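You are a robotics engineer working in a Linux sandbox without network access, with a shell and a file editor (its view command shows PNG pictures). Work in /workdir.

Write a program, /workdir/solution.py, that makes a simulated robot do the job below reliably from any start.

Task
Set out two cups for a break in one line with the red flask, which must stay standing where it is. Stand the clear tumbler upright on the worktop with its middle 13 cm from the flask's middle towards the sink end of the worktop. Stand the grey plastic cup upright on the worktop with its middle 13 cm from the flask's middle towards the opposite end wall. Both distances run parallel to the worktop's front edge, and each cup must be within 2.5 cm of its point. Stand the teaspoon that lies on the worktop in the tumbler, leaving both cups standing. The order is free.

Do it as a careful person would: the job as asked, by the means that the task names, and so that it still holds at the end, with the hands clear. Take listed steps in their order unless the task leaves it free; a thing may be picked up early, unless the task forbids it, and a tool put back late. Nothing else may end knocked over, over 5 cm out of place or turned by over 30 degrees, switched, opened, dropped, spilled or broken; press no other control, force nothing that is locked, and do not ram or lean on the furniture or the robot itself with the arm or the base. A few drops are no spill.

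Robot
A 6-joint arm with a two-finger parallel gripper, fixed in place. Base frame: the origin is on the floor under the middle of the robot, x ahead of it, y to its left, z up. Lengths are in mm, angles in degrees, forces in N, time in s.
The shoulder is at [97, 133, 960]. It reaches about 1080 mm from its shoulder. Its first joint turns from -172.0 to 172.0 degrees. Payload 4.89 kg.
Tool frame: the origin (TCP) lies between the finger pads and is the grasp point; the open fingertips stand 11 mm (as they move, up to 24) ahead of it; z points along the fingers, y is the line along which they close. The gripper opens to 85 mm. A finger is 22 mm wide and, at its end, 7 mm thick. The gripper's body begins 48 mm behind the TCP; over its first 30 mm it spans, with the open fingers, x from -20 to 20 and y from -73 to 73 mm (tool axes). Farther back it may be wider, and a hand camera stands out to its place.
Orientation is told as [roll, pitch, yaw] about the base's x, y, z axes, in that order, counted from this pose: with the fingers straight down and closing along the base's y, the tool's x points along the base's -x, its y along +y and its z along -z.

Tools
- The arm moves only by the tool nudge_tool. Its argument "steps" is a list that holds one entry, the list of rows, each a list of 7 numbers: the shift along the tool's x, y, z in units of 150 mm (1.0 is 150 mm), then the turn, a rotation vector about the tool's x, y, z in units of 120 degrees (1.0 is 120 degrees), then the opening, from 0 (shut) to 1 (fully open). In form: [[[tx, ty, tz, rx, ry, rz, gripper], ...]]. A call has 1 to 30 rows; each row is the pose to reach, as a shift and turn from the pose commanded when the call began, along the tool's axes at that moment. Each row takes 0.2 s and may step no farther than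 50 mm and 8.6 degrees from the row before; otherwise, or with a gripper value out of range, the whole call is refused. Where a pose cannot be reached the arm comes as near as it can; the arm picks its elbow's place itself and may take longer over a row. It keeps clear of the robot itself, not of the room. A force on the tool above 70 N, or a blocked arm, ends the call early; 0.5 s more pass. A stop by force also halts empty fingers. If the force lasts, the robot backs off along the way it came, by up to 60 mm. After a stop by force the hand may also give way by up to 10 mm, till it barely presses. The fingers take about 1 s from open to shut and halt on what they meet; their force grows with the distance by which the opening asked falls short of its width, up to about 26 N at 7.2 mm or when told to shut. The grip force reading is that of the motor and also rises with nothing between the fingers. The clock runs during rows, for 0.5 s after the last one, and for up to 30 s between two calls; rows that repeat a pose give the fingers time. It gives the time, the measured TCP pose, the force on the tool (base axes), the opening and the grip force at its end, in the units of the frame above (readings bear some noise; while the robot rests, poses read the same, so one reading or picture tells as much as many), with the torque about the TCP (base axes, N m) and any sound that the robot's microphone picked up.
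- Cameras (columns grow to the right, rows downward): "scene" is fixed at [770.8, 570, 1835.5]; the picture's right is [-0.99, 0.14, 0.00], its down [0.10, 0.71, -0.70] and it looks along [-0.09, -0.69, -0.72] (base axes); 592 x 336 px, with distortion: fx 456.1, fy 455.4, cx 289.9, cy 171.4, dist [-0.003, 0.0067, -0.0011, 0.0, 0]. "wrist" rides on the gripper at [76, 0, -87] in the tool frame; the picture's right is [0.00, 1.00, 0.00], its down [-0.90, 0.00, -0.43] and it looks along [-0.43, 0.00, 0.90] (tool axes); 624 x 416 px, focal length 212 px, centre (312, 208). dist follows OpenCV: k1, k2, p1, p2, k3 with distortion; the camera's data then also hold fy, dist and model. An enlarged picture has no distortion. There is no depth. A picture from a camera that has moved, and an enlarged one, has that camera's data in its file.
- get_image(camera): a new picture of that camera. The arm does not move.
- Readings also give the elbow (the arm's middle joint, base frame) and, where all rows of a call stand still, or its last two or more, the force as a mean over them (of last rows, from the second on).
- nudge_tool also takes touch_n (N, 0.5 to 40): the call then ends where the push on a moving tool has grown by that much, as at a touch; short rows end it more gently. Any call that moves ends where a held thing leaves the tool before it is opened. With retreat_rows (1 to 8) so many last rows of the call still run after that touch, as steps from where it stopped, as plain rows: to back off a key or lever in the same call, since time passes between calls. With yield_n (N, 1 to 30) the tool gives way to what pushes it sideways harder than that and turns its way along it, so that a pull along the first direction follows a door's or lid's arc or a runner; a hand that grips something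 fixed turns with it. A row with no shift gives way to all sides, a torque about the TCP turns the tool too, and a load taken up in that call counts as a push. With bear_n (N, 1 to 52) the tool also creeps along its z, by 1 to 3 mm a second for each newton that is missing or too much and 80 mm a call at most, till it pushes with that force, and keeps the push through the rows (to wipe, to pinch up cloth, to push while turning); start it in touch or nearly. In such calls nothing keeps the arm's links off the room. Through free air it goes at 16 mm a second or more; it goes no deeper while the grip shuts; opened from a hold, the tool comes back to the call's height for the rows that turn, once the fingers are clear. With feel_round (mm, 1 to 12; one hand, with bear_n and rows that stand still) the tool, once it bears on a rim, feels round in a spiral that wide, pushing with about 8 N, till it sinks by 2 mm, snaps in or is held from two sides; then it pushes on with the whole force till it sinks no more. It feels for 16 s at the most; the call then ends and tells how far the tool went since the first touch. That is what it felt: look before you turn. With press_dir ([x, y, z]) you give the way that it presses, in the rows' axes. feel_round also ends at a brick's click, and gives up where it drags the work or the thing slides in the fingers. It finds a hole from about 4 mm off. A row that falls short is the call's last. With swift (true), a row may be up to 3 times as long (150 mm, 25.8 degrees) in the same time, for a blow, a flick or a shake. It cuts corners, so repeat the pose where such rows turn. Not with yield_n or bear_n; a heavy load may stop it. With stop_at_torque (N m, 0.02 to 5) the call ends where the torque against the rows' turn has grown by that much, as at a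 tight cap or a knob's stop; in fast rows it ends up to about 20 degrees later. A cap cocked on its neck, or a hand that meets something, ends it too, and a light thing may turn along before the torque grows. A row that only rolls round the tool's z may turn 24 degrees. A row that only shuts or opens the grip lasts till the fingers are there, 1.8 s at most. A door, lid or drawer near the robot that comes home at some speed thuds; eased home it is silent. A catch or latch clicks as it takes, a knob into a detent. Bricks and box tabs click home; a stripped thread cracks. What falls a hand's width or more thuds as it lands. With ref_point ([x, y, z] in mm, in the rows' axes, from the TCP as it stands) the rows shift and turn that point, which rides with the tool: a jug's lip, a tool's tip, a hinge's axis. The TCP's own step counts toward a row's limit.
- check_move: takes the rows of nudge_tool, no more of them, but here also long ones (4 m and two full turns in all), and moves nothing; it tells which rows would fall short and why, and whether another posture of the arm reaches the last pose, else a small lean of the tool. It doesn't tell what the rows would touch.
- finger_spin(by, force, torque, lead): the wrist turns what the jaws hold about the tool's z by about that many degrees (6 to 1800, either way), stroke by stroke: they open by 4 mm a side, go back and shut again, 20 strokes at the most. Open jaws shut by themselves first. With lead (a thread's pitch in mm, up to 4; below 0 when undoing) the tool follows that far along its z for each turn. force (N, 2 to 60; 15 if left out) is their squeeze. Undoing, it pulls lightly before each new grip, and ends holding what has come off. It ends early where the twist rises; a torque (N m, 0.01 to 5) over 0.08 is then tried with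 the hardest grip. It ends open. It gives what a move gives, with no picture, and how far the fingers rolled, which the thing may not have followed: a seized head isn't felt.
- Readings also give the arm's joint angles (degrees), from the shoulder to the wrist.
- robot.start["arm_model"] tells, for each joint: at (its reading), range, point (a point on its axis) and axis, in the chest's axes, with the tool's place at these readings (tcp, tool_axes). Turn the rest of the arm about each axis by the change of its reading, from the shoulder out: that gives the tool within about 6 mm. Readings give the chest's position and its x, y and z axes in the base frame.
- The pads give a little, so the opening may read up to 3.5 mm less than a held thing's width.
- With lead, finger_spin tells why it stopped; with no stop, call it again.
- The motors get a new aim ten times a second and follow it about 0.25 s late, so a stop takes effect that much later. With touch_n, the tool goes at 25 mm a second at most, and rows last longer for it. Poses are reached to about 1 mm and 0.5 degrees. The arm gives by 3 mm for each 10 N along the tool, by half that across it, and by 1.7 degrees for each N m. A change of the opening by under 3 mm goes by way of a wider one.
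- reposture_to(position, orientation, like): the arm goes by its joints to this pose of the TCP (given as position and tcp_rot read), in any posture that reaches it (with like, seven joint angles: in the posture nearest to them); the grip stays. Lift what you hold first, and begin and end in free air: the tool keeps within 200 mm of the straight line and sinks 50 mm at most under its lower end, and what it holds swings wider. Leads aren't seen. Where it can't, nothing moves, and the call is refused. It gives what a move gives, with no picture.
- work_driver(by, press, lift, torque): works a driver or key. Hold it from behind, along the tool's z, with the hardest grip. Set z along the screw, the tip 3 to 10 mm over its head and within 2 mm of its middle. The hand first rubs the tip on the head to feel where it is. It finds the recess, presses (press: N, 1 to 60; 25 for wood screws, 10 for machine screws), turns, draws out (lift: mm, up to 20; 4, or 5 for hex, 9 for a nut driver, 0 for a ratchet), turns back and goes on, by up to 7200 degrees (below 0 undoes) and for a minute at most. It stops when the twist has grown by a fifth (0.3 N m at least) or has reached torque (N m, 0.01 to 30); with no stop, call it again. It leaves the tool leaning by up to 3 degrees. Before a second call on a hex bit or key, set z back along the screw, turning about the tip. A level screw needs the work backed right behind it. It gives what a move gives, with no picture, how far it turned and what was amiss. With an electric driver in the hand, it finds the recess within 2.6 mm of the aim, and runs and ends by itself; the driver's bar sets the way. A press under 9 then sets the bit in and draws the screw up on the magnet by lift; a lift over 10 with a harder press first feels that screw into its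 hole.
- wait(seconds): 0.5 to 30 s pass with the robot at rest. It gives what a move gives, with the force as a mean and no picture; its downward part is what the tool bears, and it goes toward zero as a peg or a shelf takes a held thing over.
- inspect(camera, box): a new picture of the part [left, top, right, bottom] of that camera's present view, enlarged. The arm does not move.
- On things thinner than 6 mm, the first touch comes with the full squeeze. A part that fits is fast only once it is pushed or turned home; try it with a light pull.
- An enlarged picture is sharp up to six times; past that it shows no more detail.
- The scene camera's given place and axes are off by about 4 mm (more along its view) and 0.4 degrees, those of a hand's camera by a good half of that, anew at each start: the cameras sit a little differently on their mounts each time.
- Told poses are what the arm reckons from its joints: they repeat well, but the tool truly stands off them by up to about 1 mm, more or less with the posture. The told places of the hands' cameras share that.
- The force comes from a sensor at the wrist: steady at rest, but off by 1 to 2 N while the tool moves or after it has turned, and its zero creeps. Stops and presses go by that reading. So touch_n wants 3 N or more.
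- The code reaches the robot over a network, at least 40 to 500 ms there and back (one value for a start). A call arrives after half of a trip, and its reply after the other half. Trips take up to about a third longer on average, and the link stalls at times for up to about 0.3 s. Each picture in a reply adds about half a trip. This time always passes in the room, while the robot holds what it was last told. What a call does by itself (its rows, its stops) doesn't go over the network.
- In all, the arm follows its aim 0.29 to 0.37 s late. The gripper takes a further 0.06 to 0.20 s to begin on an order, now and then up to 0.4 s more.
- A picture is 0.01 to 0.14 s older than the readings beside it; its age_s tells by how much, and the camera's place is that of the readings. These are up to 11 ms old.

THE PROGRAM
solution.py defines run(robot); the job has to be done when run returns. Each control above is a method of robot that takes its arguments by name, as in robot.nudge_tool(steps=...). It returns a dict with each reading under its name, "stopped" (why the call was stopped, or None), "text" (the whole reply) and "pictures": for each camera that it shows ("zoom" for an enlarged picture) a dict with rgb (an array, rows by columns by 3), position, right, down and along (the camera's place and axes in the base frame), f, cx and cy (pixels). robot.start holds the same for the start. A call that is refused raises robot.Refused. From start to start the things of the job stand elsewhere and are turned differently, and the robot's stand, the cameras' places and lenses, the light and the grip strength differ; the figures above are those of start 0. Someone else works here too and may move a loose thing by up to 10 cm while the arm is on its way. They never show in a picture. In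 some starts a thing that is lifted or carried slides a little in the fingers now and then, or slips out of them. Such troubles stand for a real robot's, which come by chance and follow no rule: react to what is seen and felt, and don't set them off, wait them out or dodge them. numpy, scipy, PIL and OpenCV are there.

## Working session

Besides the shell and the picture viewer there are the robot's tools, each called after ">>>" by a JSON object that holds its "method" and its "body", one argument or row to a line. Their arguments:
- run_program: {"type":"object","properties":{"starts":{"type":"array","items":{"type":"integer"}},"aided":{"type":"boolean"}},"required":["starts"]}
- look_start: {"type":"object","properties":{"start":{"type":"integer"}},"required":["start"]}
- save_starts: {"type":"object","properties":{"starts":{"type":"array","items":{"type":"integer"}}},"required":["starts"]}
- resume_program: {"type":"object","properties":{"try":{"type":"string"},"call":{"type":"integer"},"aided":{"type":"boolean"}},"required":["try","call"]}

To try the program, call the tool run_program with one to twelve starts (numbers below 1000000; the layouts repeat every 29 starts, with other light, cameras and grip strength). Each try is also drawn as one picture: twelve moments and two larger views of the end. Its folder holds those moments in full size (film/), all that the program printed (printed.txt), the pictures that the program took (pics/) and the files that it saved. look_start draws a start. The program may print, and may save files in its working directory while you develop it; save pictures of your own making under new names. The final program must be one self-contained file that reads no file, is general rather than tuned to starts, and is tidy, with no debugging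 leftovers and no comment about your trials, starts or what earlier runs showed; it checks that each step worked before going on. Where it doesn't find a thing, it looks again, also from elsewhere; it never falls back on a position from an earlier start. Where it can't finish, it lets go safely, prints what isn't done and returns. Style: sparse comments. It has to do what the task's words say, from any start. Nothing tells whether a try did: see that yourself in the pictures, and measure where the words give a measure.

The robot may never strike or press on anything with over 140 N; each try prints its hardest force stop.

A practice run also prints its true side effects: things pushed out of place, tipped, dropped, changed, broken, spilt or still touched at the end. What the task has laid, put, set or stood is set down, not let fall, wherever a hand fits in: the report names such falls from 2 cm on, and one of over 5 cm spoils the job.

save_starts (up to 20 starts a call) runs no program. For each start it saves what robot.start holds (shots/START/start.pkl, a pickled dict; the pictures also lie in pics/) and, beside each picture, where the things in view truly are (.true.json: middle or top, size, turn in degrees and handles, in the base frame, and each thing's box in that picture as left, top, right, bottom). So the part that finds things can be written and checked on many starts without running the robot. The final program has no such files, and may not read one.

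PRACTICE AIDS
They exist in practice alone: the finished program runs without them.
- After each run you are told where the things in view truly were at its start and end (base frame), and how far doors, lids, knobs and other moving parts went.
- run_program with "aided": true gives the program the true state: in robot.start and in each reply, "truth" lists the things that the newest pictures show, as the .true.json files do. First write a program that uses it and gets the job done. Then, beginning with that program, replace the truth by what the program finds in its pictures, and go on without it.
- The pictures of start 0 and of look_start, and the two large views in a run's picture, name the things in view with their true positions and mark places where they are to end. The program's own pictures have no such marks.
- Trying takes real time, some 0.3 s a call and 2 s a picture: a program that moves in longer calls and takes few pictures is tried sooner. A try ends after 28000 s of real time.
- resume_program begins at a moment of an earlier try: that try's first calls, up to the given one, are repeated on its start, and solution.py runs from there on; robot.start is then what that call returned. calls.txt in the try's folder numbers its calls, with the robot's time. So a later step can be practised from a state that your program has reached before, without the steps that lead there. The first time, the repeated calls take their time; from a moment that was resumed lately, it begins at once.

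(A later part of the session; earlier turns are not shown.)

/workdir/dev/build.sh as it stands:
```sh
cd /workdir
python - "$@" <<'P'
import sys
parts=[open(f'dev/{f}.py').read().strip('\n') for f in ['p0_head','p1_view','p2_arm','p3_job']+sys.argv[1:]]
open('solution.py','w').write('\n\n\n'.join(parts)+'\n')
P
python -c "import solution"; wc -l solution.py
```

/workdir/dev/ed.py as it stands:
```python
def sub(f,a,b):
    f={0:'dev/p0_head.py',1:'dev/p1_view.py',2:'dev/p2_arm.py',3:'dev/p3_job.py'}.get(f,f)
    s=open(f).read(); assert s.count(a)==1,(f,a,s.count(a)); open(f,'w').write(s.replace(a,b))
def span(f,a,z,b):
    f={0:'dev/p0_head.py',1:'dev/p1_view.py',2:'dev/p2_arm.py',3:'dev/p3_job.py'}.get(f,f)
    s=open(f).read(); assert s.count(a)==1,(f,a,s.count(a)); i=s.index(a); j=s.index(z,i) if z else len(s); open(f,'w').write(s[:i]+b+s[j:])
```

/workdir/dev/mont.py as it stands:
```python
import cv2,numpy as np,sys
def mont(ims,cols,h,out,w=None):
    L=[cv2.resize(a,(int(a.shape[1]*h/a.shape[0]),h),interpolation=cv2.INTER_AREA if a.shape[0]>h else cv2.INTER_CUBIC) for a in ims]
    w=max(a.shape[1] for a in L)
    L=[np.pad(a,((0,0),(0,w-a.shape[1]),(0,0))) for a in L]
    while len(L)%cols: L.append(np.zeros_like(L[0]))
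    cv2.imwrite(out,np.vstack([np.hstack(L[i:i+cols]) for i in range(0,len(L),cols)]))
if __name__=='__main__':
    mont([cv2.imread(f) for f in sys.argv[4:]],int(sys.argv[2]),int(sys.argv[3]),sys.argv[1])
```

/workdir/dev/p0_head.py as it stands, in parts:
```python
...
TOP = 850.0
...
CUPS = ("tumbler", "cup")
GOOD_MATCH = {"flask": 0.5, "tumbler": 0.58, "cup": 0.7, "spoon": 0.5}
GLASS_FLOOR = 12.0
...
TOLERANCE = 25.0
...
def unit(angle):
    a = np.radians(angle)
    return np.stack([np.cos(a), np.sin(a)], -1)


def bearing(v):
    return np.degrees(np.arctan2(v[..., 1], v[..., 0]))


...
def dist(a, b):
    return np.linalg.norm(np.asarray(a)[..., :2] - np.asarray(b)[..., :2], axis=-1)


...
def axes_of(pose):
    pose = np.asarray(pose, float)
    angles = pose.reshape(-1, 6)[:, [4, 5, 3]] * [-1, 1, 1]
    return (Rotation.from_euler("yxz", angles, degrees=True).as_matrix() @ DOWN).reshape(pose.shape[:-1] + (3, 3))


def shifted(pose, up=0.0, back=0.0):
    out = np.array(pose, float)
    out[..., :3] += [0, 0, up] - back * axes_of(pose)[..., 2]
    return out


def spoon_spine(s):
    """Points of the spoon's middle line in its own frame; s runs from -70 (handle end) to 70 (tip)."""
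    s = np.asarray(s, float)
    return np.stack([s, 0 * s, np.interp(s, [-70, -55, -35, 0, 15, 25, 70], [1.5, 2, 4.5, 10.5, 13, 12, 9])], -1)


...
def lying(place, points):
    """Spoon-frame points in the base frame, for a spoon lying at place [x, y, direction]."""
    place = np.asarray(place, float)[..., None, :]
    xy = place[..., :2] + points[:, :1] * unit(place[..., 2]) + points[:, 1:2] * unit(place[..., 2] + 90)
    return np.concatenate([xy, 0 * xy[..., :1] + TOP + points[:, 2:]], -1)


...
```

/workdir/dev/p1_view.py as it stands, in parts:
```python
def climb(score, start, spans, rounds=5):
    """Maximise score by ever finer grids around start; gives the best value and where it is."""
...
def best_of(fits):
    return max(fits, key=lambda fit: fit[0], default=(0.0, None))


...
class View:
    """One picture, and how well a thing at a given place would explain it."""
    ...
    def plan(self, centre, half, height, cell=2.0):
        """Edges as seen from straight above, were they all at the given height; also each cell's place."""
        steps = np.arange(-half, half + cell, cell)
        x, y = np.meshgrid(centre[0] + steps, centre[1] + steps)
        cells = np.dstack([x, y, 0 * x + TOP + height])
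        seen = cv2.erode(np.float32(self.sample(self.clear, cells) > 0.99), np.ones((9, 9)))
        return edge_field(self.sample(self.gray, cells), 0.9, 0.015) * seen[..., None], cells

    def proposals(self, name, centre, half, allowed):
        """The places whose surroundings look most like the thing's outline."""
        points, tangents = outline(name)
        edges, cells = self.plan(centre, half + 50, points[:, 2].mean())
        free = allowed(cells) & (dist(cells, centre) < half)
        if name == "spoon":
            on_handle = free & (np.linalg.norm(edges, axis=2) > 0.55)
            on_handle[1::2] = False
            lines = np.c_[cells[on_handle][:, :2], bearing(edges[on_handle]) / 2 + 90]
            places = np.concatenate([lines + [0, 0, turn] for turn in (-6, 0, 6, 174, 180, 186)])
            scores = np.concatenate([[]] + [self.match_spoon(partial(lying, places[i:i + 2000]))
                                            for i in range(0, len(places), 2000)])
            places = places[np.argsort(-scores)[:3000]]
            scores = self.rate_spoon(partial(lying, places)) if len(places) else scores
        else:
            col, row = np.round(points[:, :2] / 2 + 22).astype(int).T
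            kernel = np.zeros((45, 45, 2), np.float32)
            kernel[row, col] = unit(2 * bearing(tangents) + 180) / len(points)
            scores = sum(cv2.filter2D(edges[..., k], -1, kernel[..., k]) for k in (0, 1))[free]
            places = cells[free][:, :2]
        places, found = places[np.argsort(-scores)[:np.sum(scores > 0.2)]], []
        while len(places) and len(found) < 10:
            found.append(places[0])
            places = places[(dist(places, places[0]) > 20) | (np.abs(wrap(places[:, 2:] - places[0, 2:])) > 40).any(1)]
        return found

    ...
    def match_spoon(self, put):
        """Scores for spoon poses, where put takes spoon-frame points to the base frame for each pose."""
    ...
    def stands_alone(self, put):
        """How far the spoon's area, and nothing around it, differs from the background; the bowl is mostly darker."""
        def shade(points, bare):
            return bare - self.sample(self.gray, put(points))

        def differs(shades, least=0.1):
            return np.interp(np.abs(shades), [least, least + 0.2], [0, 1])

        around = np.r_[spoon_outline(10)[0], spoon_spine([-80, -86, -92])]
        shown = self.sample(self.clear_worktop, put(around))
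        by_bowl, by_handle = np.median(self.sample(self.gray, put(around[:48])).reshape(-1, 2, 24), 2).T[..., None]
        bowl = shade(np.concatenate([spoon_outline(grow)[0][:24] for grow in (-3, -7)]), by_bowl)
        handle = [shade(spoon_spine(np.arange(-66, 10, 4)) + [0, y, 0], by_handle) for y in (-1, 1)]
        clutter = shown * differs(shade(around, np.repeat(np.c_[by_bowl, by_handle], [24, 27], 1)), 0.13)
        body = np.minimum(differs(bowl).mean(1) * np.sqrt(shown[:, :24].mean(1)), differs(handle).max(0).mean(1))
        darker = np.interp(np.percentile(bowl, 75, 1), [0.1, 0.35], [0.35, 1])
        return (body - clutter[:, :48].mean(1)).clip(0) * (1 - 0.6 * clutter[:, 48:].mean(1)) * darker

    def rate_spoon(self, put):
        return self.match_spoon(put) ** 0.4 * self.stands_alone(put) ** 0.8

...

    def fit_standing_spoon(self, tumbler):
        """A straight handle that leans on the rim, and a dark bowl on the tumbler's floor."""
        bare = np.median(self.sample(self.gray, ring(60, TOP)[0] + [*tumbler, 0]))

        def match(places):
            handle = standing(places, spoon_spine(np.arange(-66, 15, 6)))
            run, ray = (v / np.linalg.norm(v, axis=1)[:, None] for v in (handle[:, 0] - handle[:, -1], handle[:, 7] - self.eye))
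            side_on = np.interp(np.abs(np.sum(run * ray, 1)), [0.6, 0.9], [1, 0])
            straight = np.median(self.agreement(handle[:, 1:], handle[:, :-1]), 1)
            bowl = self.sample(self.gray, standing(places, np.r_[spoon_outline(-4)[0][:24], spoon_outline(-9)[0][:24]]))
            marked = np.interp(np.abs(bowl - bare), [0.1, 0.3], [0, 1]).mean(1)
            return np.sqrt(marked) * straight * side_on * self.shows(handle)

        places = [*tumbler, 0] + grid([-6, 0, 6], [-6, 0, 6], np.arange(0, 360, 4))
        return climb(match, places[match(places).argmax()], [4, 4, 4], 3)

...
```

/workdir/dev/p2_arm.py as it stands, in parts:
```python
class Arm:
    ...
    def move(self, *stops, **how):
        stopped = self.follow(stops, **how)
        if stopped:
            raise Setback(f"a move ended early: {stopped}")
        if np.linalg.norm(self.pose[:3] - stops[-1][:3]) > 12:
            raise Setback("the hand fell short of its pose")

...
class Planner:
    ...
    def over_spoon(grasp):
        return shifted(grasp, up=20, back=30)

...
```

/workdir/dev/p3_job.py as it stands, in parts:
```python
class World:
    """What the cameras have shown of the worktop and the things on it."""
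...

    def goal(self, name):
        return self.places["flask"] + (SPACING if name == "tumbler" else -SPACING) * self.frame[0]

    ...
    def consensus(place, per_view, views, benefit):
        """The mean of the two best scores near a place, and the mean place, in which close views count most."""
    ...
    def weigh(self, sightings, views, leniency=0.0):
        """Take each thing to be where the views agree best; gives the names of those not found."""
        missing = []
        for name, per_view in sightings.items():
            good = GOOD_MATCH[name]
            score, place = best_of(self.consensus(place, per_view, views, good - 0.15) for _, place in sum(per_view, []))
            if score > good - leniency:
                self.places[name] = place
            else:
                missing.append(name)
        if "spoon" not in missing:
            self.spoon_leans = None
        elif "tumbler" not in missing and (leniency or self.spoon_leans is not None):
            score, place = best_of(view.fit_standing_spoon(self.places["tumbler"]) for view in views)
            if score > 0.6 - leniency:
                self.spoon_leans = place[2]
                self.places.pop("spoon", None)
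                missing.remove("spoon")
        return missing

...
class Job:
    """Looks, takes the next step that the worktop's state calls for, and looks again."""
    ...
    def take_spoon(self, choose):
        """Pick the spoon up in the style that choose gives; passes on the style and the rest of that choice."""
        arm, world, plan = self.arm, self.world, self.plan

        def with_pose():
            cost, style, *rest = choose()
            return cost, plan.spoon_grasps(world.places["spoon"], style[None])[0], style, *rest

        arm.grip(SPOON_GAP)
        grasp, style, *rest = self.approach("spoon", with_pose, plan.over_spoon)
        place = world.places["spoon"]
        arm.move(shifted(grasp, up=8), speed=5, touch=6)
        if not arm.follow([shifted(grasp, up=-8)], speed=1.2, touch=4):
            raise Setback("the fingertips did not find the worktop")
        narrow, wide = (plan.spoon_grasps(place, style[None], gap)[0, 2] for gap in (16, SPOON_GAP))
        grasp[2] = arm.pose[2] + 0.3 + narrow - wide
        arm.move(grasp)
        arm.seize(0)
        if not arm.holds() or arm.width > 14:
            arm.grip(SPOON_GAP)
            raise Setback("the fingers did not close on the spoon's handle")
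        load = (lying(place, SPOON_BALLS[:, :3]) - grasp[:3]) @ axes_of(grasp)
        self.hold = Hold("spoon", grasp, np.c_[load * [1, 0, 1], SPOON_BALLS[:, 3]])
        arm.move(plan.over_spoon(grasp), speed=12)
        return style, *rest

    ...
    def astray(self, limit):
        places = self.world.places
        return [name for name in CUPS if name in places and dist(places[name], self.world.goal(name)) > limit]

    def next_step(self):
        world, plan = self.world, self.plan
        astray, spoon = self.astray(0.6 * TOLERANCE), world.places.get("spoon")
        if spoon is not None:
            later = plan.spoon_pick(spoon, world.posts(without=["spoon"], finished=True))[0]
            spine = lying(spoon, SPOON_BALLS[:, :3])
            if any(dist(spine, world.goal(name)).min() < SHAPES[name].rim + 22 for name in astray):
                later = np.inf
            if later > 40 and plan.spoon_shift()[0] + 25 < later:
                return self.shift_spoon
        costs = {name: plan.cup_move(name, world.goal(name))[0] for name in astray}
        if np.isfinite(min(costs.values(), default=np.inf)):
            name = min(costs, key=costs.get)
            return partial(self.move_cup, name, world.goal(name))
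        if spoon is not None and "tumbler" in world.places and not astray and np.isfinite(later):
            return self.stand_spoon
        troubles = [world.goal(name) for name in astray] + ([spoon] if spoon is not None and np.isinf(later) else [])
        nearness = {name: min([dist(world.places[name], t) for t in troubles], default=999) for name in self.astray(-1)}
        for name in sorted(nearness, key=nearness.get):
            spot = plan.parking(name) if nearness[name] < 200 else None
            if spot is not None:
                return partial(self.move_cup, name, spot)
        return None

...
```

```bash
cd /workdir && export OMP_NUM_THREADS=1 OPENBLAS_NUM_THREADS=1 && PYTHONPATH=dev python - <<'E'
from ed import *
span(1,"            scores = np.concatenate([[]] + [self.match_spoon","        else:\n            col, row",'''            places[:, :2] += 40 * unit(places[:, 2])
            batches = [places[i:i + 2000] for i in range(0, len(places), 2000)]
            scores = np.concatenate([[]] + [self.rate_spoon(lying, batch) for batch in batches])
''')
span(1,"    def rate_spoon(self, put):","    def fit_standing_spoon",'''    def rate_spoon(self, rest, places, edge_weight=0.4):
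        put = partial(rest, places)
        from_above = np.interp(dist(places, self.eye) / (self.eye[2] - TOP), [1.2, 1.8], [1, 0.7])
        return self.match_spoon(put) ** edge_weight * self.stands_alone(put) ** 0.8 * from_above

    def fit_spoon(self, near):
        fits = []
        for rest in (lying, overturned):
            place = climb(partial(self.rate_spoon, rest, edge_weight=2), near, [8, 8, 7], 4)[1]
            fits.append((self.rate_spoon(rest, place[None])[0], place))
        return best_of(fits)

''')
E
python dev/ev13.py 2 && python dev/sp2.py dev/res.pkl
```

```text
survey 171 122 true [0.46 0.51 0.55 0.6  0.69 0.76] direct [0.46 0.51 0.53 0.6 ] false [0.37 0.45 0.5  0.53] lost 0
  err sd [2.39 1.43 1.59] max [13.22  5.67  6.09]
  low [('008_start41', 14, 0.46), ('009_start67', 1, 0.47), ('009_start41', 11, 0.51), ('007_start31', 7, 0.52), ('009_start59', 33, 0.53), ('009_start41', 15, 0.54)]
  false [('009_start64', 1, 0.53), ('007_start44', 17, 0.51), ('009_start65', 14, 0.5), ('009_start65', 20, 0.5), ('009_start41', 22, 0.5), ('007_start44', 45, 0.49)]
close 68 65 true [0.   0.   0.   0.   0.58 0.72] direct [0.49 0.57 0.58 0.61] false [0.24 0.35 0.37 0.41] lost 9
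  err sd [2.99 1.11 1.1 ] max [9.04 2.94 3.11]
  low [('008_start32', 10, 0.0), ('008_start41', 26, 0.0), ('008_start44', 17, 0.0), ('008_start46', 11, 0.0), ('009_start58', 10, 0.0), ('009_start59', 19, 0.0)]
  false [('008_start7', 13, 0.41), ('007_start44', 26, 0.38), ('007_start33', 12, 0.37), ('009_start62', 14, 0.37), ('007_start47', 13, 0.36), ('008_start41', 10, 0.36)]
523.5710661411285
```

```bash
cd /workdir && export OMP_NUM_THREADS=1 OPENBLAS_NUM_THREADS=1 && PYTHONPATH=dev python - <<'E'
from ed import *
span(1,"            on_handle = free &","            batches =",'''            row, col = np.indices(free.shape)
            on_handle = free & (np.linalg.norm(edges, axis=2) > 0.55) & ((row + 2 * col) % 5 == 0)
            xy, direction = cells[on_handle][:, :2], bearing(edges[on_handle]) / 2 + 90
            places = np.concatenate([np.c_[xy - station * unit(direction + turn), direction + turn]
                                     for station in (0, -40) for turn in (-6, 0, 6, 174, 180, 186)])
''')
sub(0,'"spoon": 0.5}','"spoon": 0.53}')
E
python dev/ev13.py 2 && python dev/sp2.py dev/res.pkl
```

```text
survey 171 122 true [0.46 0.52 0.55 0.6  0.69 0.76] direct [0.46 0.51 0.53 0.6 ] false [0.37 0.45 0.5  0.53] lost 0
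  err sd [2.47 1.46 1.63] max [13.05  5.67  6.08]
  low [('008_start41', 14, 0.46), ('009_start67', 1, 0.47), ('009_start41', 11, 0.51), ('007_start31', 7, 0.52), ('009_start59', 33, 0.53), ('008_start41', 22, 0.54)]
  false [('009_start64', 1, 0.53), ('007_start44', 17, 0.51), ('006_start12', 21, 0.51), ('009_start65', 20, 0.5), ('009_start65', 14, 0.5), ('009_start65', 4, 0.49)]
close 68 65 true [0.5  0.52 0.58 0.6  0.64 0.75] direct [0.49 0.57 0.58 0.61] false [0.26 0.35 0.4  0.46] lost 0
  err sd [3.08 1.2  1.03] max [8.48 3.2  3.01]
  low [('006_start12', 9, 0.5), ('009_start68', 27, 0.51), ('007_start43', 23, 0.57), ('007_start44', 59, 0.58), ('009_start59', 47, 0.59), ('009_start59', 19, 0.6)]
  false [('007_start44', 47, 0.46), ('008_start7', 13, 0.41), ('007_start44', 26, 0.39), ('006_start12', 9, 0.38), ('007_start47', 13, 0.38), ('008_start41', 10, 0.36)]
382.2524275779724
```

View /workdir/dev/a.png

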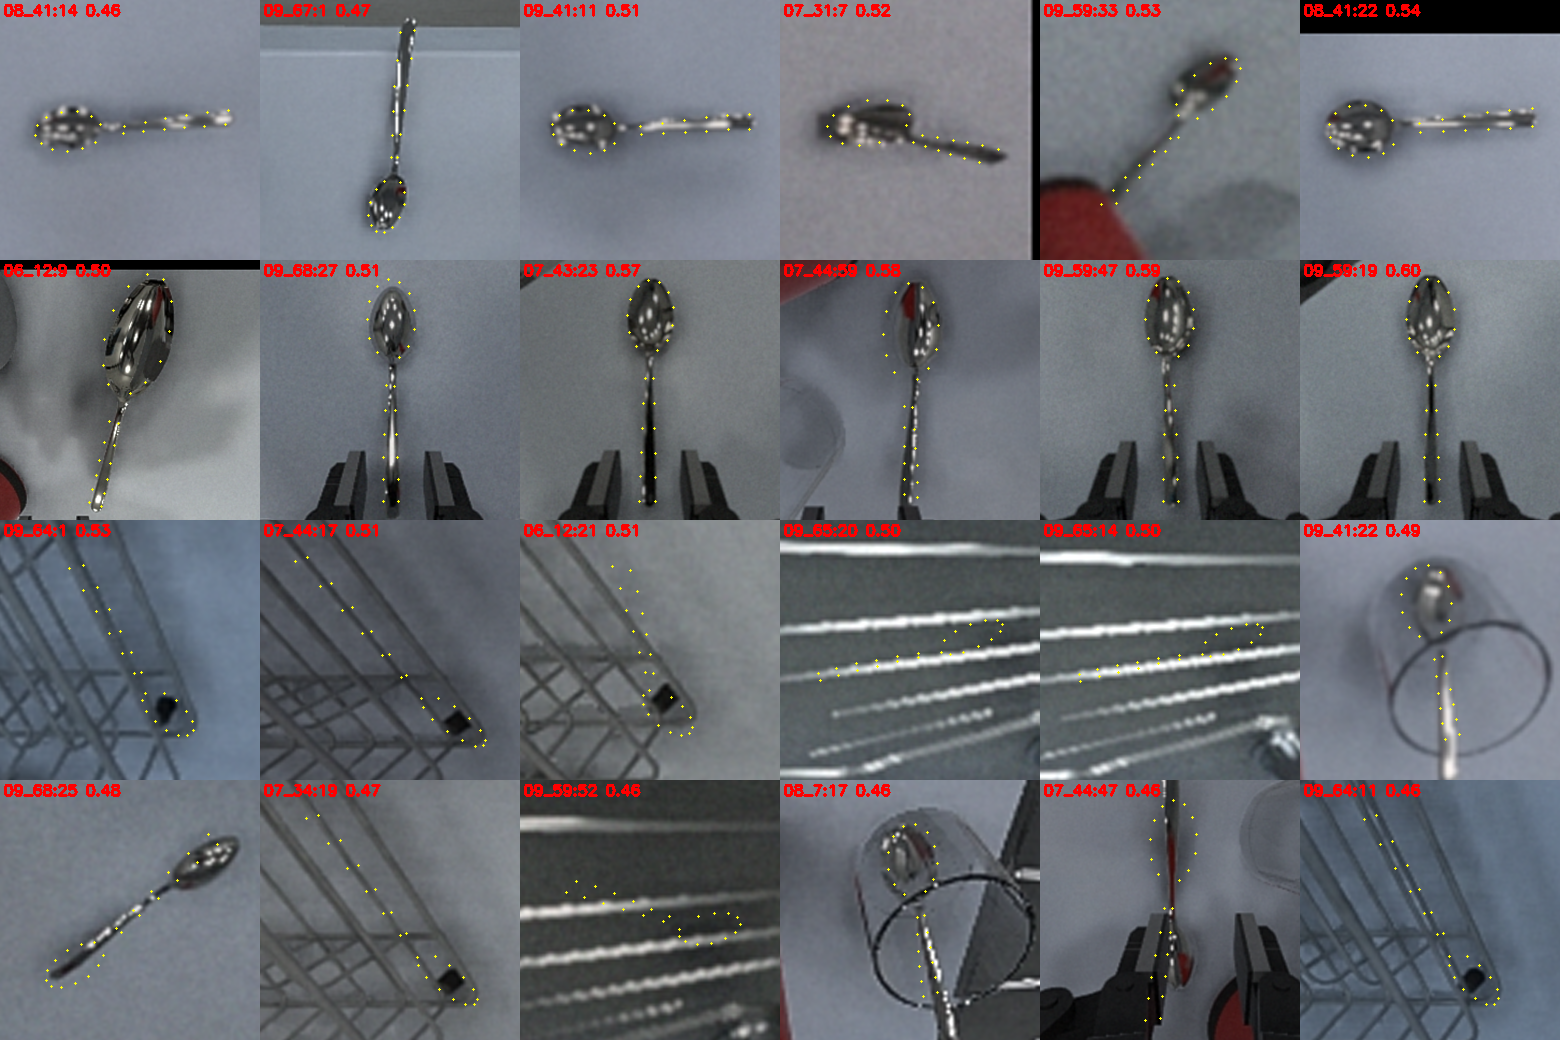

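```bash
cd /workdir && export OMP_NUM_THREADS=1 OPENBLAS_NUM_THREADS=1 && PYTHONPATH=dev python - <<'E'
from ed import *
sub(1,'''        return (body - clutter[:, :48].mean(1)).clip(0) * (1 - 0.6 * clutter[:, 48:].mean(1)) * darker
''','''        on_light = np.interp(np.percentile(self.gray[::8, ::8], 75) - by_handle[:, 0], [0.35, 0.6], [1, 0.75])
        return (body - clutter[:, :48].mean(1)).clip(0) * (1 - 0.6 * clutter[:, 48:].mean(1)) * darker * on_light
''')
sub(3,'''            score, place = best_of(self.consensus(place, per_view, views, good - 0.15) for _, place in sum(per_view, []))
''','''            places = [place for _, place in sum(per_view, []) if name != "spoon" or not self.under_tumbler(place)]
            score, place = best_of(self.consensus(place, per_view, views, good - 0.15) for place in places)
''')
sub(3,'''    def goal(self, name):''','''    def under_tumbler(self, spoon):
        spine = lying(spoon, spoon_spine(np.arange(-70, 71, 10)))
        return "tumbler" in self.places and dist(spine, self.places["tumbler"]).min() < 25

    def goal(self, name):''')
sub(3,"self.astray(0.6 * TOLERANCE)","self.astray(TOLERANCE / 2)")
E
bash dev/build.sh logger
```

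```text
1188 solution.py
```

>>> {"method": "run_program", "body": {
  "starts": [59,60,69,70,71,72,73,74,75,76,88,92],
  "aided": true
}}

```text
start 59: the program ran to its end; ended at 190 s after 78 calls; force stops 0; side effects: none; picture: runs/010_start59/film.png
truly, at the start (base frame, mm): tumbler middle [688.0, -156.0, 896.0], turned 61.0 degrees; right worktop top [508.0, -748.0, 850.0], turned -135.0 degrees; plastic cup middle [493.0, -490.0, 900.0], turned 179.0 degrees; teaspoon middle [568.0, -329.0, 857.0], turned 96.0 degrees; glass top [688.0, -156.0, 862.0], turned 61.0 degrees; vacuum flask middle [951.0, -359.0, 976.0], turned -135.0 degrees
truly, at the end (base frame, mm): tumbler middle [1043.0, -270.0, 896.0], turned 30.0 degrees; right worktop top [508.0, -748.0, 850.0], turned -135.0 degrees; plastic cup middle [859.0, -451.0, 900.0], turned -119.0 degrees; teaspoon middle [1052.0, -280.0, 917.0], turned 141.0 degrees; vacuum flask middle [951.0, -359.0, 976.0], turned -135.0 degrees; flask cup middle [951.0, -359.0, 1082.0], turned -135.0 degrees
[2] move:cup [1] move:tumbler [3] stand_spoon [2] stand_spoon [1] None cpu 31
1 x the held thing slipped out of the fingers

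start 60: the program ran to its end; ended at 150 s after 65 calls; force stops 0; side effects: none; picture: runs/010_start60/film.png
truly, at the start (base frame, mm): tumbler middle [996.0, -128.0, 896.0], turned -14.0 degrees; right worktop top [508.0, -748.0, 850.0], turned -135.0 degrees; plastic cup middle [594.0, -537.0, 900.0], turned -130.0 degrees; teaspoon middle [717.0, -269.0, 857.0], turned -150.0 degrees; glass top [996.0, -128.0, 862.0], turned -14.0 degrees; vacuum flask middle [803.0, -637.0, 976.0], turned -135.0 degrees
truly, at the end (base frame, mm): tumbler middle [898.0, -554.0, 896.0], turned -69.0 degrees; right worktop top [508.0, -748.0, 850.0], turned -135.0 degrees; plastic cup middle [713.0, -735.0, 900.0], turned -111.0 degrees; teaspoon middle [909.0, -561.0, 917.0], turned 142.0 degrees; glass top [898.0, -554.0, 862.0], turned -69.0 degrees; vacuum flask middle [803.0, -637.0, 976.0], turned -135.0 degrees; flask cup middle [803.0, -637.0, 1082.0], turned -135.0 degrees
[4] move:tumbler [2] move:cup [2] stand_spoon [1] None cpu 30

start 69: the program ran to its end; ended at 161 s after 58 calls; force stops 0; side effects: none; picture: runs/010_start69/film.png
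truly, at the start (base frame, mm): tumbler middle [884.0, -177.0, 896.0], turned 12.0 degrees; plastic cup middle [519.0, -393.0, 900.0], turned -145.0 degrees; teaspoon middle [602.0, -216.0, 857.0], turned -148.0 degrees; vacuum flask middle [670.0, -461.0, 976.0], turned -135.0 degrees
truly, at the end (base frame, mm): tumbler middle [762.0, -373.0, 896.0], turned -44.0 degrees; right worktop top [437.0, -748.0, 850.0], turned -135.0 degrees; plastic cup middle [581.0, -555.0, 900.0], turned -89.0 degrees; teaspoon middle [772.0, -381.0, 917.0], turned 138.0 degrees; vacuum flask middle [670.0, -461.0, 976.0], turned -135.0 degrees; flask cup middle [670.0, -461.0, 1082.0], turned -135.0 degrees
[2] move:cup [2] move:tumbler [2] stand_spoon [1] None cpu 29

start 70: the program ran to its end; ended at 195 s after 77 calls; force stops 0; side effects: none; picture: runs/010_start70/film.png
truly, at the start (base frame, mm): tumbler middle [673.0, -224.0, 896.0], turned -158.0 degrees; right worktop top [402.0, -783.0, 850.0], turned -135.0 degrees; plastic cup middle [466.0, -398.0, 900.0], turned -54.0 degrees; teaspoon middle [588.0, -416.0, 857.0], turned -130.0 degrees; glass top [673.0, -224.0, 862.0], turned -158.0 degrees; vacuum flask middle [668.0, -440.0, 976.0], turned -135.0 degrees; flask cup middle [668.0, -440.0, 1082.0], turned -135.0 degrees
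truly, at the end (base frame, mm): tumbler middle [762.0, -351.0, 896.0], turned -135.0 degrees; right worktop top [402.0, -783.0, 850.0], turned -135.0 degrees; plastic cup middle [576.0, -533.0, 900.0], turned -83.0 degrees; teaspoon middle [777.0, -356.0, 918.0], turned 128.0 degrees; vacuum flask middle [668.0, -440.0, 976.0], turned -135.0 degrees; flask cup middle [668.0, -440.0, 1082.0], turned -135.0 degrees
[2] shift_spoon [1] move:cup [1] move:tumbler [2] stand_spoon [1] None cpu 30

start 71: the program ran to its end; ended at 133 s after 56 calls; force stops 0; side effects: none; picture: runs/010_start71/film.png
truly, at the start (base frame, mm): tumbler middle [845.0, -71.0, 896.0], turned 94.0 degrees; right worktop top [472.0, -713.0, 850.0], turned -135.0 degrees; plastic cup middle [545.0, -236.0, 900.0], turned 11.0 degrees; teaspoon middle [699.0, -76.0, 857.0], turned -48.0 degrees; vacuum flask middle [696.0, -328.0, 976.0], turned -135.0 degrees; flask cup middle [696.0, -328.0, 1082.0], turned -135.0 degrees
truly, at the end (base frame, mm): tumbler middle [789.0, -239.0, 896.0], turned 110.0 degrees; right worktop top [472.0, -713.0, 850.0], turned -135.0 degrees; plastic cup middle [605.0, -422.0, 900.0], turned 52.0 degrees; teaspoon middle [798.0, -248.0, 917.0], turned 139.0 degrees; vacuum flask middle [696.0, -328.0, 976.0], turned -135.0 degrees; flask cup middle [696.0, -328.0, 1082.0], turned -135.0 degrees
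[2] move:cup [1] move:tumbler [1] stand_spoon [1] None cpu 20

start 72: the program ran to its end; ended at 140 s after 58 calls; force stops 0; side effects: none; picture: runs/010_start72/film.png
truly, at the start (base frame, mm): tumbler middle [898.0, -218.0, 896.0], turned 99.0 degrees; plastic cup middle [678.0, -390.0, 900.0], turned -63.0 degrees; teaspoon middle [602.0, -233.0, 857.0], turned 99.0 degrees; glass top [898.0, -218.0, 862.0], turned 99.0 degrees; vacuum flask middle [816.0, -502.0, 976.0], turned -135.0 degrees; dish rack middle [317.0, -729.0, 913.0], turned -135.0 degrees; flask cup middle [816.0, -502.0, 1082.0], turned -135.0 degrees
truly, at the end (base frame, mm): tumbler middle [910.0, -414.0, 896.0], turned 49.0 degrees; plastic cup middle [727.0, -595.0, 900.0], turned -31.0 degrees; teaspoon middle [921.0, -421.0, 917.0], turned 147.0 degrees; vacuum flask middle [816.0, -502.0, 976.0], turned -135.0 degrees; flask cup middle [816.0, -502.0, 1082.0], turned -135.0 degrees
[2] move:cup [2] move:tumbler [2] stand_spoon [1] None cpu 27

start 73: the program ran to its end; ended at 169 s after 63 calls; force stops 0; side effects: none; picture: runs/010_start73/film.png
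truly, at the start (base frame, mm): tumbler middle [698.0, -51.0, 896.0], turned 59.0 degrees; plastic cup middle [638.0, -462.0, 900.0], turned -70.0 degrees; teaspoon middle [723.0, -243.0, 857.0], turned 28.0 degrees; vacuum flask middle [896.0, -460.0, 976.0], turned -135.0 degrees
truly, at the end (base frame, mm): tumbler middle [995.0, -373.0, 896.0], turned 16.0 degrees; plastic cup middle [810.0, -556.0, 900.0], turned -36.0 degrees; teaspoon middle [1005.0, -381.0, 917.0], turned 140.0 degrees; vacuum flask middle [896.0, -460.0, 976.0], turned -135.0 degrees; flask cup middle [896.0, -460.0, 1082.0], turned -135.0 degrees
[2] move:cup [3] move:tumbler [3] stand_spoon [1] None cpu 31

start 74: the program ran to its end; ended at 130 s after 59 calls; force stops 0; side effects: none; picture: runs/010_start74/film.png
truly, at the start (base frame, mm): tumbler middle [822.0, -44.0, 896.0], turned -94.0 degrees; right worktop top [437.0, -748.0, 850.0], turned -135.0 degrees; plastic cup middle [451.0, -550.0, 900.0], turned 171.0 degrees; teaspoon middle [480.0, -387.0, 857.0], turned 147.0 degrees; glass top [822.0, -44.0, 862.0], turned -94.0 degrees; vacuum flask middle [770.0, -367.0, 976.0], turned -135.0 degrees; flask cup middle [770.0, -367.0, 1082.0], turned -135.0 degrees
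truly, at the end (base frame, mm): tumbler middle [865.0, -278.0, 896.0], turned -78.0 degrees; right worktop top [437.0, -748.0, 850.0], turned -135.0 degrees; plastic cup middle [680.0, -462.0, 900.0], turned 150.0 degrees; teaspoon middle [876.0, -284.0, 917.0], turned 142.0 degrees; vacuum flask middle [770.0, -367.0, 976.0], turned -135.0 degrees; flask cup middle [770.0, -367.0, 1082.0], turned -135.0 degrees
[2] move:cup [1] move:tumbler [2] stand_spoon [1] None cpu 24

start 75: the program ran to its end; ended at 169 s after 60 calls; force stops 0; side effects: none; picture: runs/010_start75/film.png
truly, at the start (base frame, mm): tumbler middle [844.0, -74.0, 896.0], turned 50.0 degrees; plastic cup middle [481.0, -513.0, 900.0], turned 148.0 degrees; teaspoon middle [605.0, -376.0, 857.0], turned 102.0 degrees; glass top [844.0, -74.0, 862.0], turned 50.0 degrees; vacuum flask middle [900.0, -298.0, 976.0], turned -135.0 degrees
truly, at the end (base frame, mm): tumbler middle [994.0, -209.0, 896.0], turned -6.0 degrees; plastic cup middle [807.0, -392.0, 900.0], turned -146.0 degrees; teaspoon middle [1004.0, -218.0, 918.0], turned 140.0 degrees; glass top [994.0, -209.0, 862.0], turned -6.0 degrees; vacuum flask middle [900.0, -298.0, 976.0], turned -135.0 degrees; flask cup middle [900.0, -298.0, 1082.0], turned -135.0 degrees
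[3] move:cup [1] move:tumbler [2] stand_spoon [2] None cpu 27

start 76: the program ran to its end; ended at 134 s after 56 calls; force stops 0; side effects: none; picture: runs/010_start76/film.png
truly, at the start (base frame, mm): tumbler middle [787.0, -235.0, 896.0], turned 74.0 degrees; right worktop top [366.0, -748.0, 850.0], turned -135.0 degrees; plastic cup middle [414.0, -388.0, 900.0], turned -79.0 degrees; teaspoon middle [571.0, -153.0, 857.0], turned 172.0 degrees; glass top [787.0, -235.0, 862.0], turned 74.0 degrees; vacuum flask middle [572.0, -380.0, 976.0], turned -135.0 degrees; flask cup middle [572.0, -380.0, 1082.0], turned -135.0 degrees; dish rack middle [243.0, -733.0, 913.0], turned -135.0 degrees
truly, at the end (base frame, mm): tumbler middle [665.0, -292.0, 896.0], turned 85.0 degrees; right worktop top [366.0, -748.0, 850.0], turned -135.0 degrees; plastic cup middle [482.0, -475.0, 900.0], turned -97.0 degrees; teaspoon middle [674.0, -301.0, 917.0], turned 137.0 degrees; vacuum flask middle [572.0, -380.0, 976.0], turned -135.0 degrees; flask cup middle [572.0, -380.0, 1082.0], turned -135.0 degrees
[2] move:cup [2] move:tumbler [1] stand_spoon [1] None cpu 28

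start 88: the program ran to its end; ended at 275 s after 108 calls; force stops 0; side effects: none; picture: runs/010_start88/film.png
truly, at the start (base frame, mm): tumbler middle [688.0, -156.0, 896.0], turned 62.0 degrees; right worktop top [508.0, -748.0, 850.0], turned -135.0 degrees; plastic cup middle [493.0, -490.0, 900.0], turned 179.0 degrees; teaspoon middle [568.0, -329.0, 857.0], turned 96.0 degrees; vacuum flask middle [951.0, -358.0, 976.0], turned -135.0 degrees
truly, at the end (base frame, mm): tumbler middle [1046.0, -270.0, 896.0], turned 28.0 degrees; plastic cup middle [861.0, -452.0, 900.0], turned -88.0 degrees; teaspoon middle [1054.0, -280.0, 917.0], turned 140.0 degrees; vacuum flask middle [951.0, -358.0, 976.0], turned -135.0 degrees; flask cup middle [951.0, -358.0, 1082.0], turned -135.0 degrees
[2] move:cup [1] move:tumbler [1] move:tumbler [3] stand_spoon [2] stand_spoon [2] stand_spoon [2] None cpu 41
1 x the fingers did not close on the tumbler
2 x the held thing slipped out of the fingers

start 92: the program ran to its end; ended at 198 s after 80 calls; force stops 0; side effects: none; picture: runs/010_start92/film.png
truly, at the start (base frame, mm): tumbler middle [827.0, 57.0, 896.0], turned 85.0 degrees; plastic cup middle [557.0, -594.0, 900.0], turned -10.0 degrees; teaspoon middle [554.0, -266.0, 857.0], turned 12.0 degrees; glass top [827.0, 57.0, 862.0], turned 85.0 degrees; vacuum flask middle [859.0, -634.0, 976.0], turned -135.0 degrees
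truly, at the end (base frame, mm): tumbler middle [955.0, -544.0, 896.0], turned 37.0 degrees; right worktop top [472.0, -713.0, 850.0], turned -135.0 degrees; plastic cup middle [769.0, -725.0, 900.0], turned 27.0 degrees; teaspoon middle [965.0, -552.0, 917.0], turned 141.0 degrees; vacuum flask middle [859.0, -634.0, 976.0], turned -135.0 degrees; flask cup middle [859.0, -634.0, 1082.0], turned -135.0 degrees
[2] move:cup [3] move:tumbler [2] stand_spoon [2] stand_spoon [1] None cpu 29
1 x the held thing slipped out of the fingers
```

```bash
cd /workdir && PYTHONPATH=dev python - <<'E'
from ed import *
sub(3,"        arm.move(shifted(grasp, up=8), speed=5, touch=6)","        arm.move(plan.over_spoon(grasp), shifted(grasp, up=8), speed=5, touch=6)")
E
cat > dev/faults.py <<'E'
_F={}
_n,_g,_l,_a=Job.next_step,World.goal,View.lacks,Job.approach
def _once(k):
    r=k not in _F; _F[k]=1; return r
def _next(s):
    if _once('a'): return partial(s.move_cup,'cup',s.world.goal('tumbler')-25*s.world.frame[1])
    if _once('b'): return partial(s.move_cup,'tumbler',s.world.goal('cup')-25*s.world.frame[1])
    if s.world.spoon_leans is not None: _F['stood']=1
    return _n(s)
def _goal(s,n): return _g(s,n)-(45*s.frame[1] if n=='tumbler' and 'stood' not in _F else 0)
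def _appr(s,n,*a):
    r=_a(s,n,*a)
    if n!='spoon' and _once('rim'+n): r[0][:2]+=(8 if n=='cup' else -5)*axes_of(r[0])[:2,1]
    return r
_i=Job.__init__
def _init(s,r): _F.clear(); _i(s,r)
Job.next_step,World.goal,Job.approach,Job.__init__=_next,_goal,_appr,_init
View.lacks=lambda s,*a:_once('lacks') or _l(s,*a)
E
bash dev/build.sh faults logger
```

```text
1208 solution.py
```

>>> {"method": "run_program", "body": {
  "starts": [58,61,62,66],
  "aided": true
}}

```text
start 58: the program ran to its end; ended at 334 s after 136 calls; force stops 0; side effects: none; picture: runs/011_start58/film.png
truly, at the start (base frame, mm): tumbler middle [871.0, -48.0, 896.0], turned -137.0 degrees; right worktop top [472.0, -713.0, 850.0], turned -135.0 degrees; plastic cup middle [643.0, -313.0, 900.0], turned -8.0 degrees; teaspoon middle [806.0, -231.0, 857.0], turned -6.0 degrees; vacuum flask middle [783.0, -419.0, 976.0], turned -135.0 degrees
truly, at the end (base frame, mm): tumbler middle [878.0, -328.0, 896.0], turned -155.0 degrees; right worktop top [472.0, -713.0, 850.0], turned -135.0 degrees; plastic cup middle [694.0, -514.0, 900.0], turned 32.0 degrees; teaspoon middle [891.0, -327.0, 917.0], turned -179.0 degrees; glass top [878.0, -328.0, 862.0], turned -155.0 degrees; vacuum flask middle [783.0, -419.0, 976.0], turned -135.0 degrees; flask cup middle [783.0, -419.0, 1082.0], turned -135.0 degrees
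[2] move:cup(park) [1] move:tumbler(park) RIM [1] move:tumbler [1] move:cup RIM [1] stand_spoon [1] stand_spoon [1] move:tumbler(park) [1] move:tumbler [1] None cpu 48
1 x there is no room to take the cup
1 x the tumbler is not where it was seen

start 61: the program ran to its end; ended at 320 s after 129 calls; force stops 0; side effects: none; picture: runs/011_start61/film.png
truly, at the start (base frame, mm): tumbler middle [729.0, -230.0, 896.0], turned 66.0 degrees; right worktop top [402.0, -783.0, 850.0], turned -135.0 degrees; plastic cup middle [215.0, -520.0, 900.0], turned -122.0 degrees; teaspoon middle [613.0, -153.0, 857.0], turned 82.0 degrees; glass top [729.0, -230.0, 862.0], turned 66.0 degrees; vacuum flask middle [535.0, -430.0, 976.0], turned -135.0 degrees; flask cup middle [535.0, -430.0, 1082.0], turned -135.0 degrees
truly, at the end (base frame, mm): tumbler middle [627.0, -340.0, 896.0], turned -129.0 degrees; right worktop top [402.0, -783.0, 850.0], turned -135.0 degrees; plastic cup middle [443.0, -522.0, 900.0], turned -120.0 degrees; teaspoon middle [638.0, -334.0, 917.0], turned -143.0 degrees; vacuum flask middle [535.0, -430.0, 976.0], turned -135.0 degrees; flask cup middle [535.0, -430.0, 1082.0], turned -135.0 degrees
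[2] move:cup(park) RIM RIM RIM [1] move:tumbler(park) RIM [2] move:tumbler [1] move:cup [1] stand_spoon [1] stand_spoon [2] move:tumbler [1] None cpu 50
1 x the fingers do not pass the cup
1 x the tumbler is not where it was seen

start 62: the program ran to its end; ended at 446 s after 170 calls; force stops 0; side effects: none; picture: runs/011_start62/film.png
truly, at the start (base frame, mm): tumbler middle [747.0, -240.0, 896.0], turned 105.0 degrees; right worktop top [437.0, -748.0, 850.0], turned -135.0 degrees; plastic cup middle [488.0, -540.0, 900.0], turned 149.0 degrees; teaspoon middle [591.0, -191.0, 857.0], turned -142.0 degrees; glass top [747.0, -240.0, 862.0], turned 105.0 degrees; vacuum flask middle [845.0, -360.0, 976.0], turned -135.0 degrees
truly, at the end (base frame, mm): tumbler middle [939.0, -271.0, 896.0], turned 108.0 degrees; right worktop top [437.0, -748.0, 850.0], turned -135.0 degrees; plastic cup middle [755.0, -453.0, 900.0], turned -151.0 degrees; teaspoon middle [948.0, -280.0, 917.0], turned 127.0 degrees; vacuum flask middle [845.0, -360.0, 976.0], turned -135.0 degrees; flask cup middle [845.0, -360.0, 1082.0], turned -135.0 degrees
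[2] move:cup(park) RIM [1] move:tumbler(park) RIM [2] move:tumbler(park) [1] move:cup [2] move:tumbler [2] stand_spoon [3] stand_spoon [1] move:tumbler(park) [1] move:tumbler [1] None cpu 69
1 x the tumbler is not where it was seen

start 66: the program ran to its end; ended at 309 s after 134 calls; force stops 0; side effects: none; picture: runs/011_start66/film.png
truly, at the start (base frame, mm): tumbler middle [876.0, -264.0, 896.0], turned -76.0 degrees; right worktop top [437.0, -748.0, 850.0], turned -135.0 degrees; plastic cup middle [388.0, -490.0, 900.0], turned -55.0 degrees; teaspoon middle [601.0, -269.0, 857.0], turned 86.0 degrees; glass top [876.0, -264.0, 862.0], turned -76.0 degrees; vacuum flask middle [559.0, -546.0, 976.0], turned -135.0 degrees; flask cup middle [559.0, -546.0, 1082.0], turned -135.0 degrees
truly, at the end (base frame, mm): tumbler middle [653.0, -457.0, 896.0], turned -148.0 degrees; right worktop top [437.0, -748.0, 850.0], turned -135.0 degrees; plastic cup middle [467.0, -642.0, 900.0], turned 27.0 degrees; teaspoon middle [657.0, -469.0, 917.0], turned 113.0 degrees; glass top [653.0, -457.0, 862.0], turned -148.0 degrees; vacuum flask middle [559.0, -546.0, 976.0], turned -135.0 degrees; flask cup middle [559.0, -546.0, 1082.0], turned -135.0 degrees
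truly, parts that move: right top drawer slides from 0 (shut) to 400 (open) mm: 0 at the start, 0 to 0 on the way, 0 at the end
[2] move:cup(park) RIM RIM RIM [1] move:tumbler(park) RIM RIM RIM [2] move:tumbler [1] move:cup [1] stand_spoon [1] stand_spoon [1] move:tumbler(park) [1] move:tumbler [1] None cpu 52
1 x the fingers do not pass the cup
1 x the fingers do not pass the tumbler
1 x the tumbler is not where it was seen
```

```bash
cd /workdir && for s in 61 66; do grep -E " move_cup [0-9]|APPROACHED" runs/011_start$s/trace.txt | head -14 | sed 's/stopped in //; s/: the.*\[/ [/' | cut -c1-190; grep -E "LOOK [0-9] |LOOK 1[0-1] " runs/011_start$s/trace.txt | grep survey| cut -c1-110; done
```

```text
APPROACHED (array([ 222.5, -520.3,  935. ,  -87.3,    0. ,    0. ]),)
    9 move_cup 20.9 4  [222.9, -520.4, 982.7] [0.2, -0.1, -87.1] F [0.9, -2.0, 0.7] w 85.2 0.1   
    10 move_cup 23.1 13 5 [222.3, -520.5, 960.7] [0.0, -0.1, -87.1] F [0.5, 0.7, 0.7] w 85.2 0.4 row 8 [-0.07, 0.14, 0.01]
    11 move_cup 24.9 5  [226.1, -519.8, 983.3] [-0.2, 0.3, -87.5] F [0.0, 0.0, -0.3] w 85.2 0.0   
    12 move_cup 27.1 14 5 [224.6, -520.1, 960.6] [-0.3, 0.3, -87.5] F [0.2, 0.0, 1.3] w 85.2 0.0 row 8 [0.01, 0.06, 0.02]
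    13 move_cup 28.8 5  [222.9, -519.9, 982.9] [0.2, -0.3, -87.0] F [0.2, 0.2, -0.3] w 85.2 0.0   
    14 move_cup 31.0 13 5 [222.9, -520.5, 961.0] [0.0, -0.3, -87.1] F [0.0, 0.3, 1.6] w 85.2 0.8 row 8 [-0.04, 0.03, 0.03]
APPROACHED (array([ 751.6, -285.9,  927. ,  -32.2,    0. ,    0. ]),)
    24 move_cup 51.6 4  [751.5, -285.5, 975.0] [0.0, 0.0, -32.3] F [-0.4, 0.6, -0.1] w 85.2 0.1   
    25 move_cup 54.0 14 5 [752.4, -286.1, 952.7] [0.2, 0.0, -32.2] F [0.2, 0.5, 1.6] w 85.2 0.2 row 9 [0.02, -0.06, 0.0]
    26 move_cup 55.7 5  [752.6, -283.6, 974.6] [0.0, 0.1, -32.3] F [-0.1, 0.4, -0.4] w 85.2 0.1   
    27 move_cup 59.0 13 5 [752.6, -283.7, 927.0] [0.0, 0.0, -32.3] F [0.1, -0.4, 0.7] w 85.2 0.1   
    28 move_cup 60.9 3  [752.6, -283.7, 928.0] [-0.4, -0.2, -32.3] F [1.1, 1.2, 2.7] w 77.2 44.1   
    29 move_cup 62.9 6  [753.2, -284.1, 958.3] [0.1, 0.1, -32.2] F [0.3, 0.0, -2.6] w 77.2 44.2   
LOOK 1 survey<f {'tumbler': [729, -230, 896, 66, 0], 'cup': [215, -520, 900, -122, 0], 'spoon': [613, -153, 85
LOOK 2 survey<f {'tumbler': [729, -230, 896, 66, 0], 'cup': [215, -520, 900, -122, 0], 'spoon': [613, -153, 85
LOOK 5 survey<f {'tumbler': [729, -230, 896, 66, 0], 'cup': [215, -521, 900, -122, 0], 'spoon': [613, -153, 85
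LOOK 9 survey<f {'tumbler': [426, -506, 896, 6, 0], 'cup': [215, -521, 900, -122, 0], 'spoon': [613, -153, 857
LOOK 10 survey<f {'tumbler': [426, -506, 896, 6, 0], 'cup': [215, -521, 900, -122, 0], 'spoon': [613, -153, 85
APPROACHED (array([ 395.8, -487.6,  935. ,  -69. ,    0. ,    0. ]),)
    9 move_cup 20.5 4  [396.6, -487.9, 982.4] [0.0, 0.2, -68.8] F [1.3, 1.0, 3.8] w 85.3 0.0   
    10 move_cup 22.7 13 5 [395.7, -487.8, 960.3] [-0.2, 0.2, -68.8] F [0.7, 0.4, 1.5] w 85.3 0.1 row 8 [-0.11, 0.14, 0.01]
    11 move_cup 24.4 5  [398.4, -486.9, 982.8] [0.4, -0.1, -69.2] F [0.6, 0.4, -0.2] w 85.3 0.1   
    12 move_cup 26.6 13 5 [397.8, -486.6, 960.8] [0.1, -0.1, -69.2] F [-0.8, 0.4, 2.2] w 85.3 0.2 row 8 [-0.04, 0.05, 0.0]
    13 move_cup 28.3 5  [400.9, -485.4, 983.0] [0.0, -0.1, -68.8] F [-0.8, 0.3, 0.0] w 85.3 0.0   
    14 move_cup 30.6 14 5 [399.9, -485.6, 960.5] [-0.1, -0.1, -68.8] F [0.4, -0.3, 1.7] w 85.3 0.6 row 9 [0.05, 0.11, 0.01]
APPROACHED (array([ 873.5, -267.4,  927. ,  -26.7,   10. ,    0. ]),)
    22 move_cup 47.5 4  [871.9, -266.8, 974.8] [0.1, -10.3, -26.8] F [-1.7, -0.4, -2.5] w 85.3 0.1   
    23 move_cup 49.6 13 5 [872.3, -266.7, 953.5] [0.2, -10.2, -26.8] F [0.4, 0.6, 1.4] w 85.3 0.3 row 8 [-0.03, 0.01, -0.03]
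    24 move_cup 51.4 5  [870.7, -268.9, 975.1] [-0.1, -9.8, -26.7] F [0.2, 0.2, -0.4] w 85.3 0.0   
    25 move_cup 53.5 14 5 [870.6, -269.2, 954.1] [0.0, -9.7, -26.8] F [0.2, -0.5, 1.2] w 85.3 0.7 row 8 [0.08, 0.02, 0.01]
    26 move_cup 55.2 5  [871.5, -266.5, 975.0] [0.1, -10.3, -26.8] F [-0.1, 0.0, 0.4] w 85.3 0.1   
    27 move_cup 57.8 14 5 [873.1, -267.2, 947.2] [-0.1, -10.1, -26.7] F [0.1, 0.2, -0.3] w 85.3 0.1 row 10 [-0.04, 0.0, -0.01]
LOOK 1 survey<f {'tumbler': [876, -264, 896, -76, 0], 'cup': [388, -490, 900, -55, 0], 'spoon': [601, -269, 85
LOOK 2 survey<f {'tumbler': [876, -264, 896, -76, 0], 'cup': [388, -490, 900, -55, 0], 'spoon': [601, -269, 85
LOOK 5 survey<f {'tumbler': [876, -264, 896, -76, 0], 'cup': [389, -490, 900, -55, 0], 'spoon': [601, -269, 85
LOOK 8 survey<f {'tumbler': [876, -265, 896, -77, 0], 'cup': [389, -490, 900, -55, 0], 'spoon': [601, -269, 85
LOOK 9 survey<f {'tumbler': [876, -265, 896, -77, 0], 'cup': [389, -490, 900, -55, 0], 'spoon': [601, -269, 85
```

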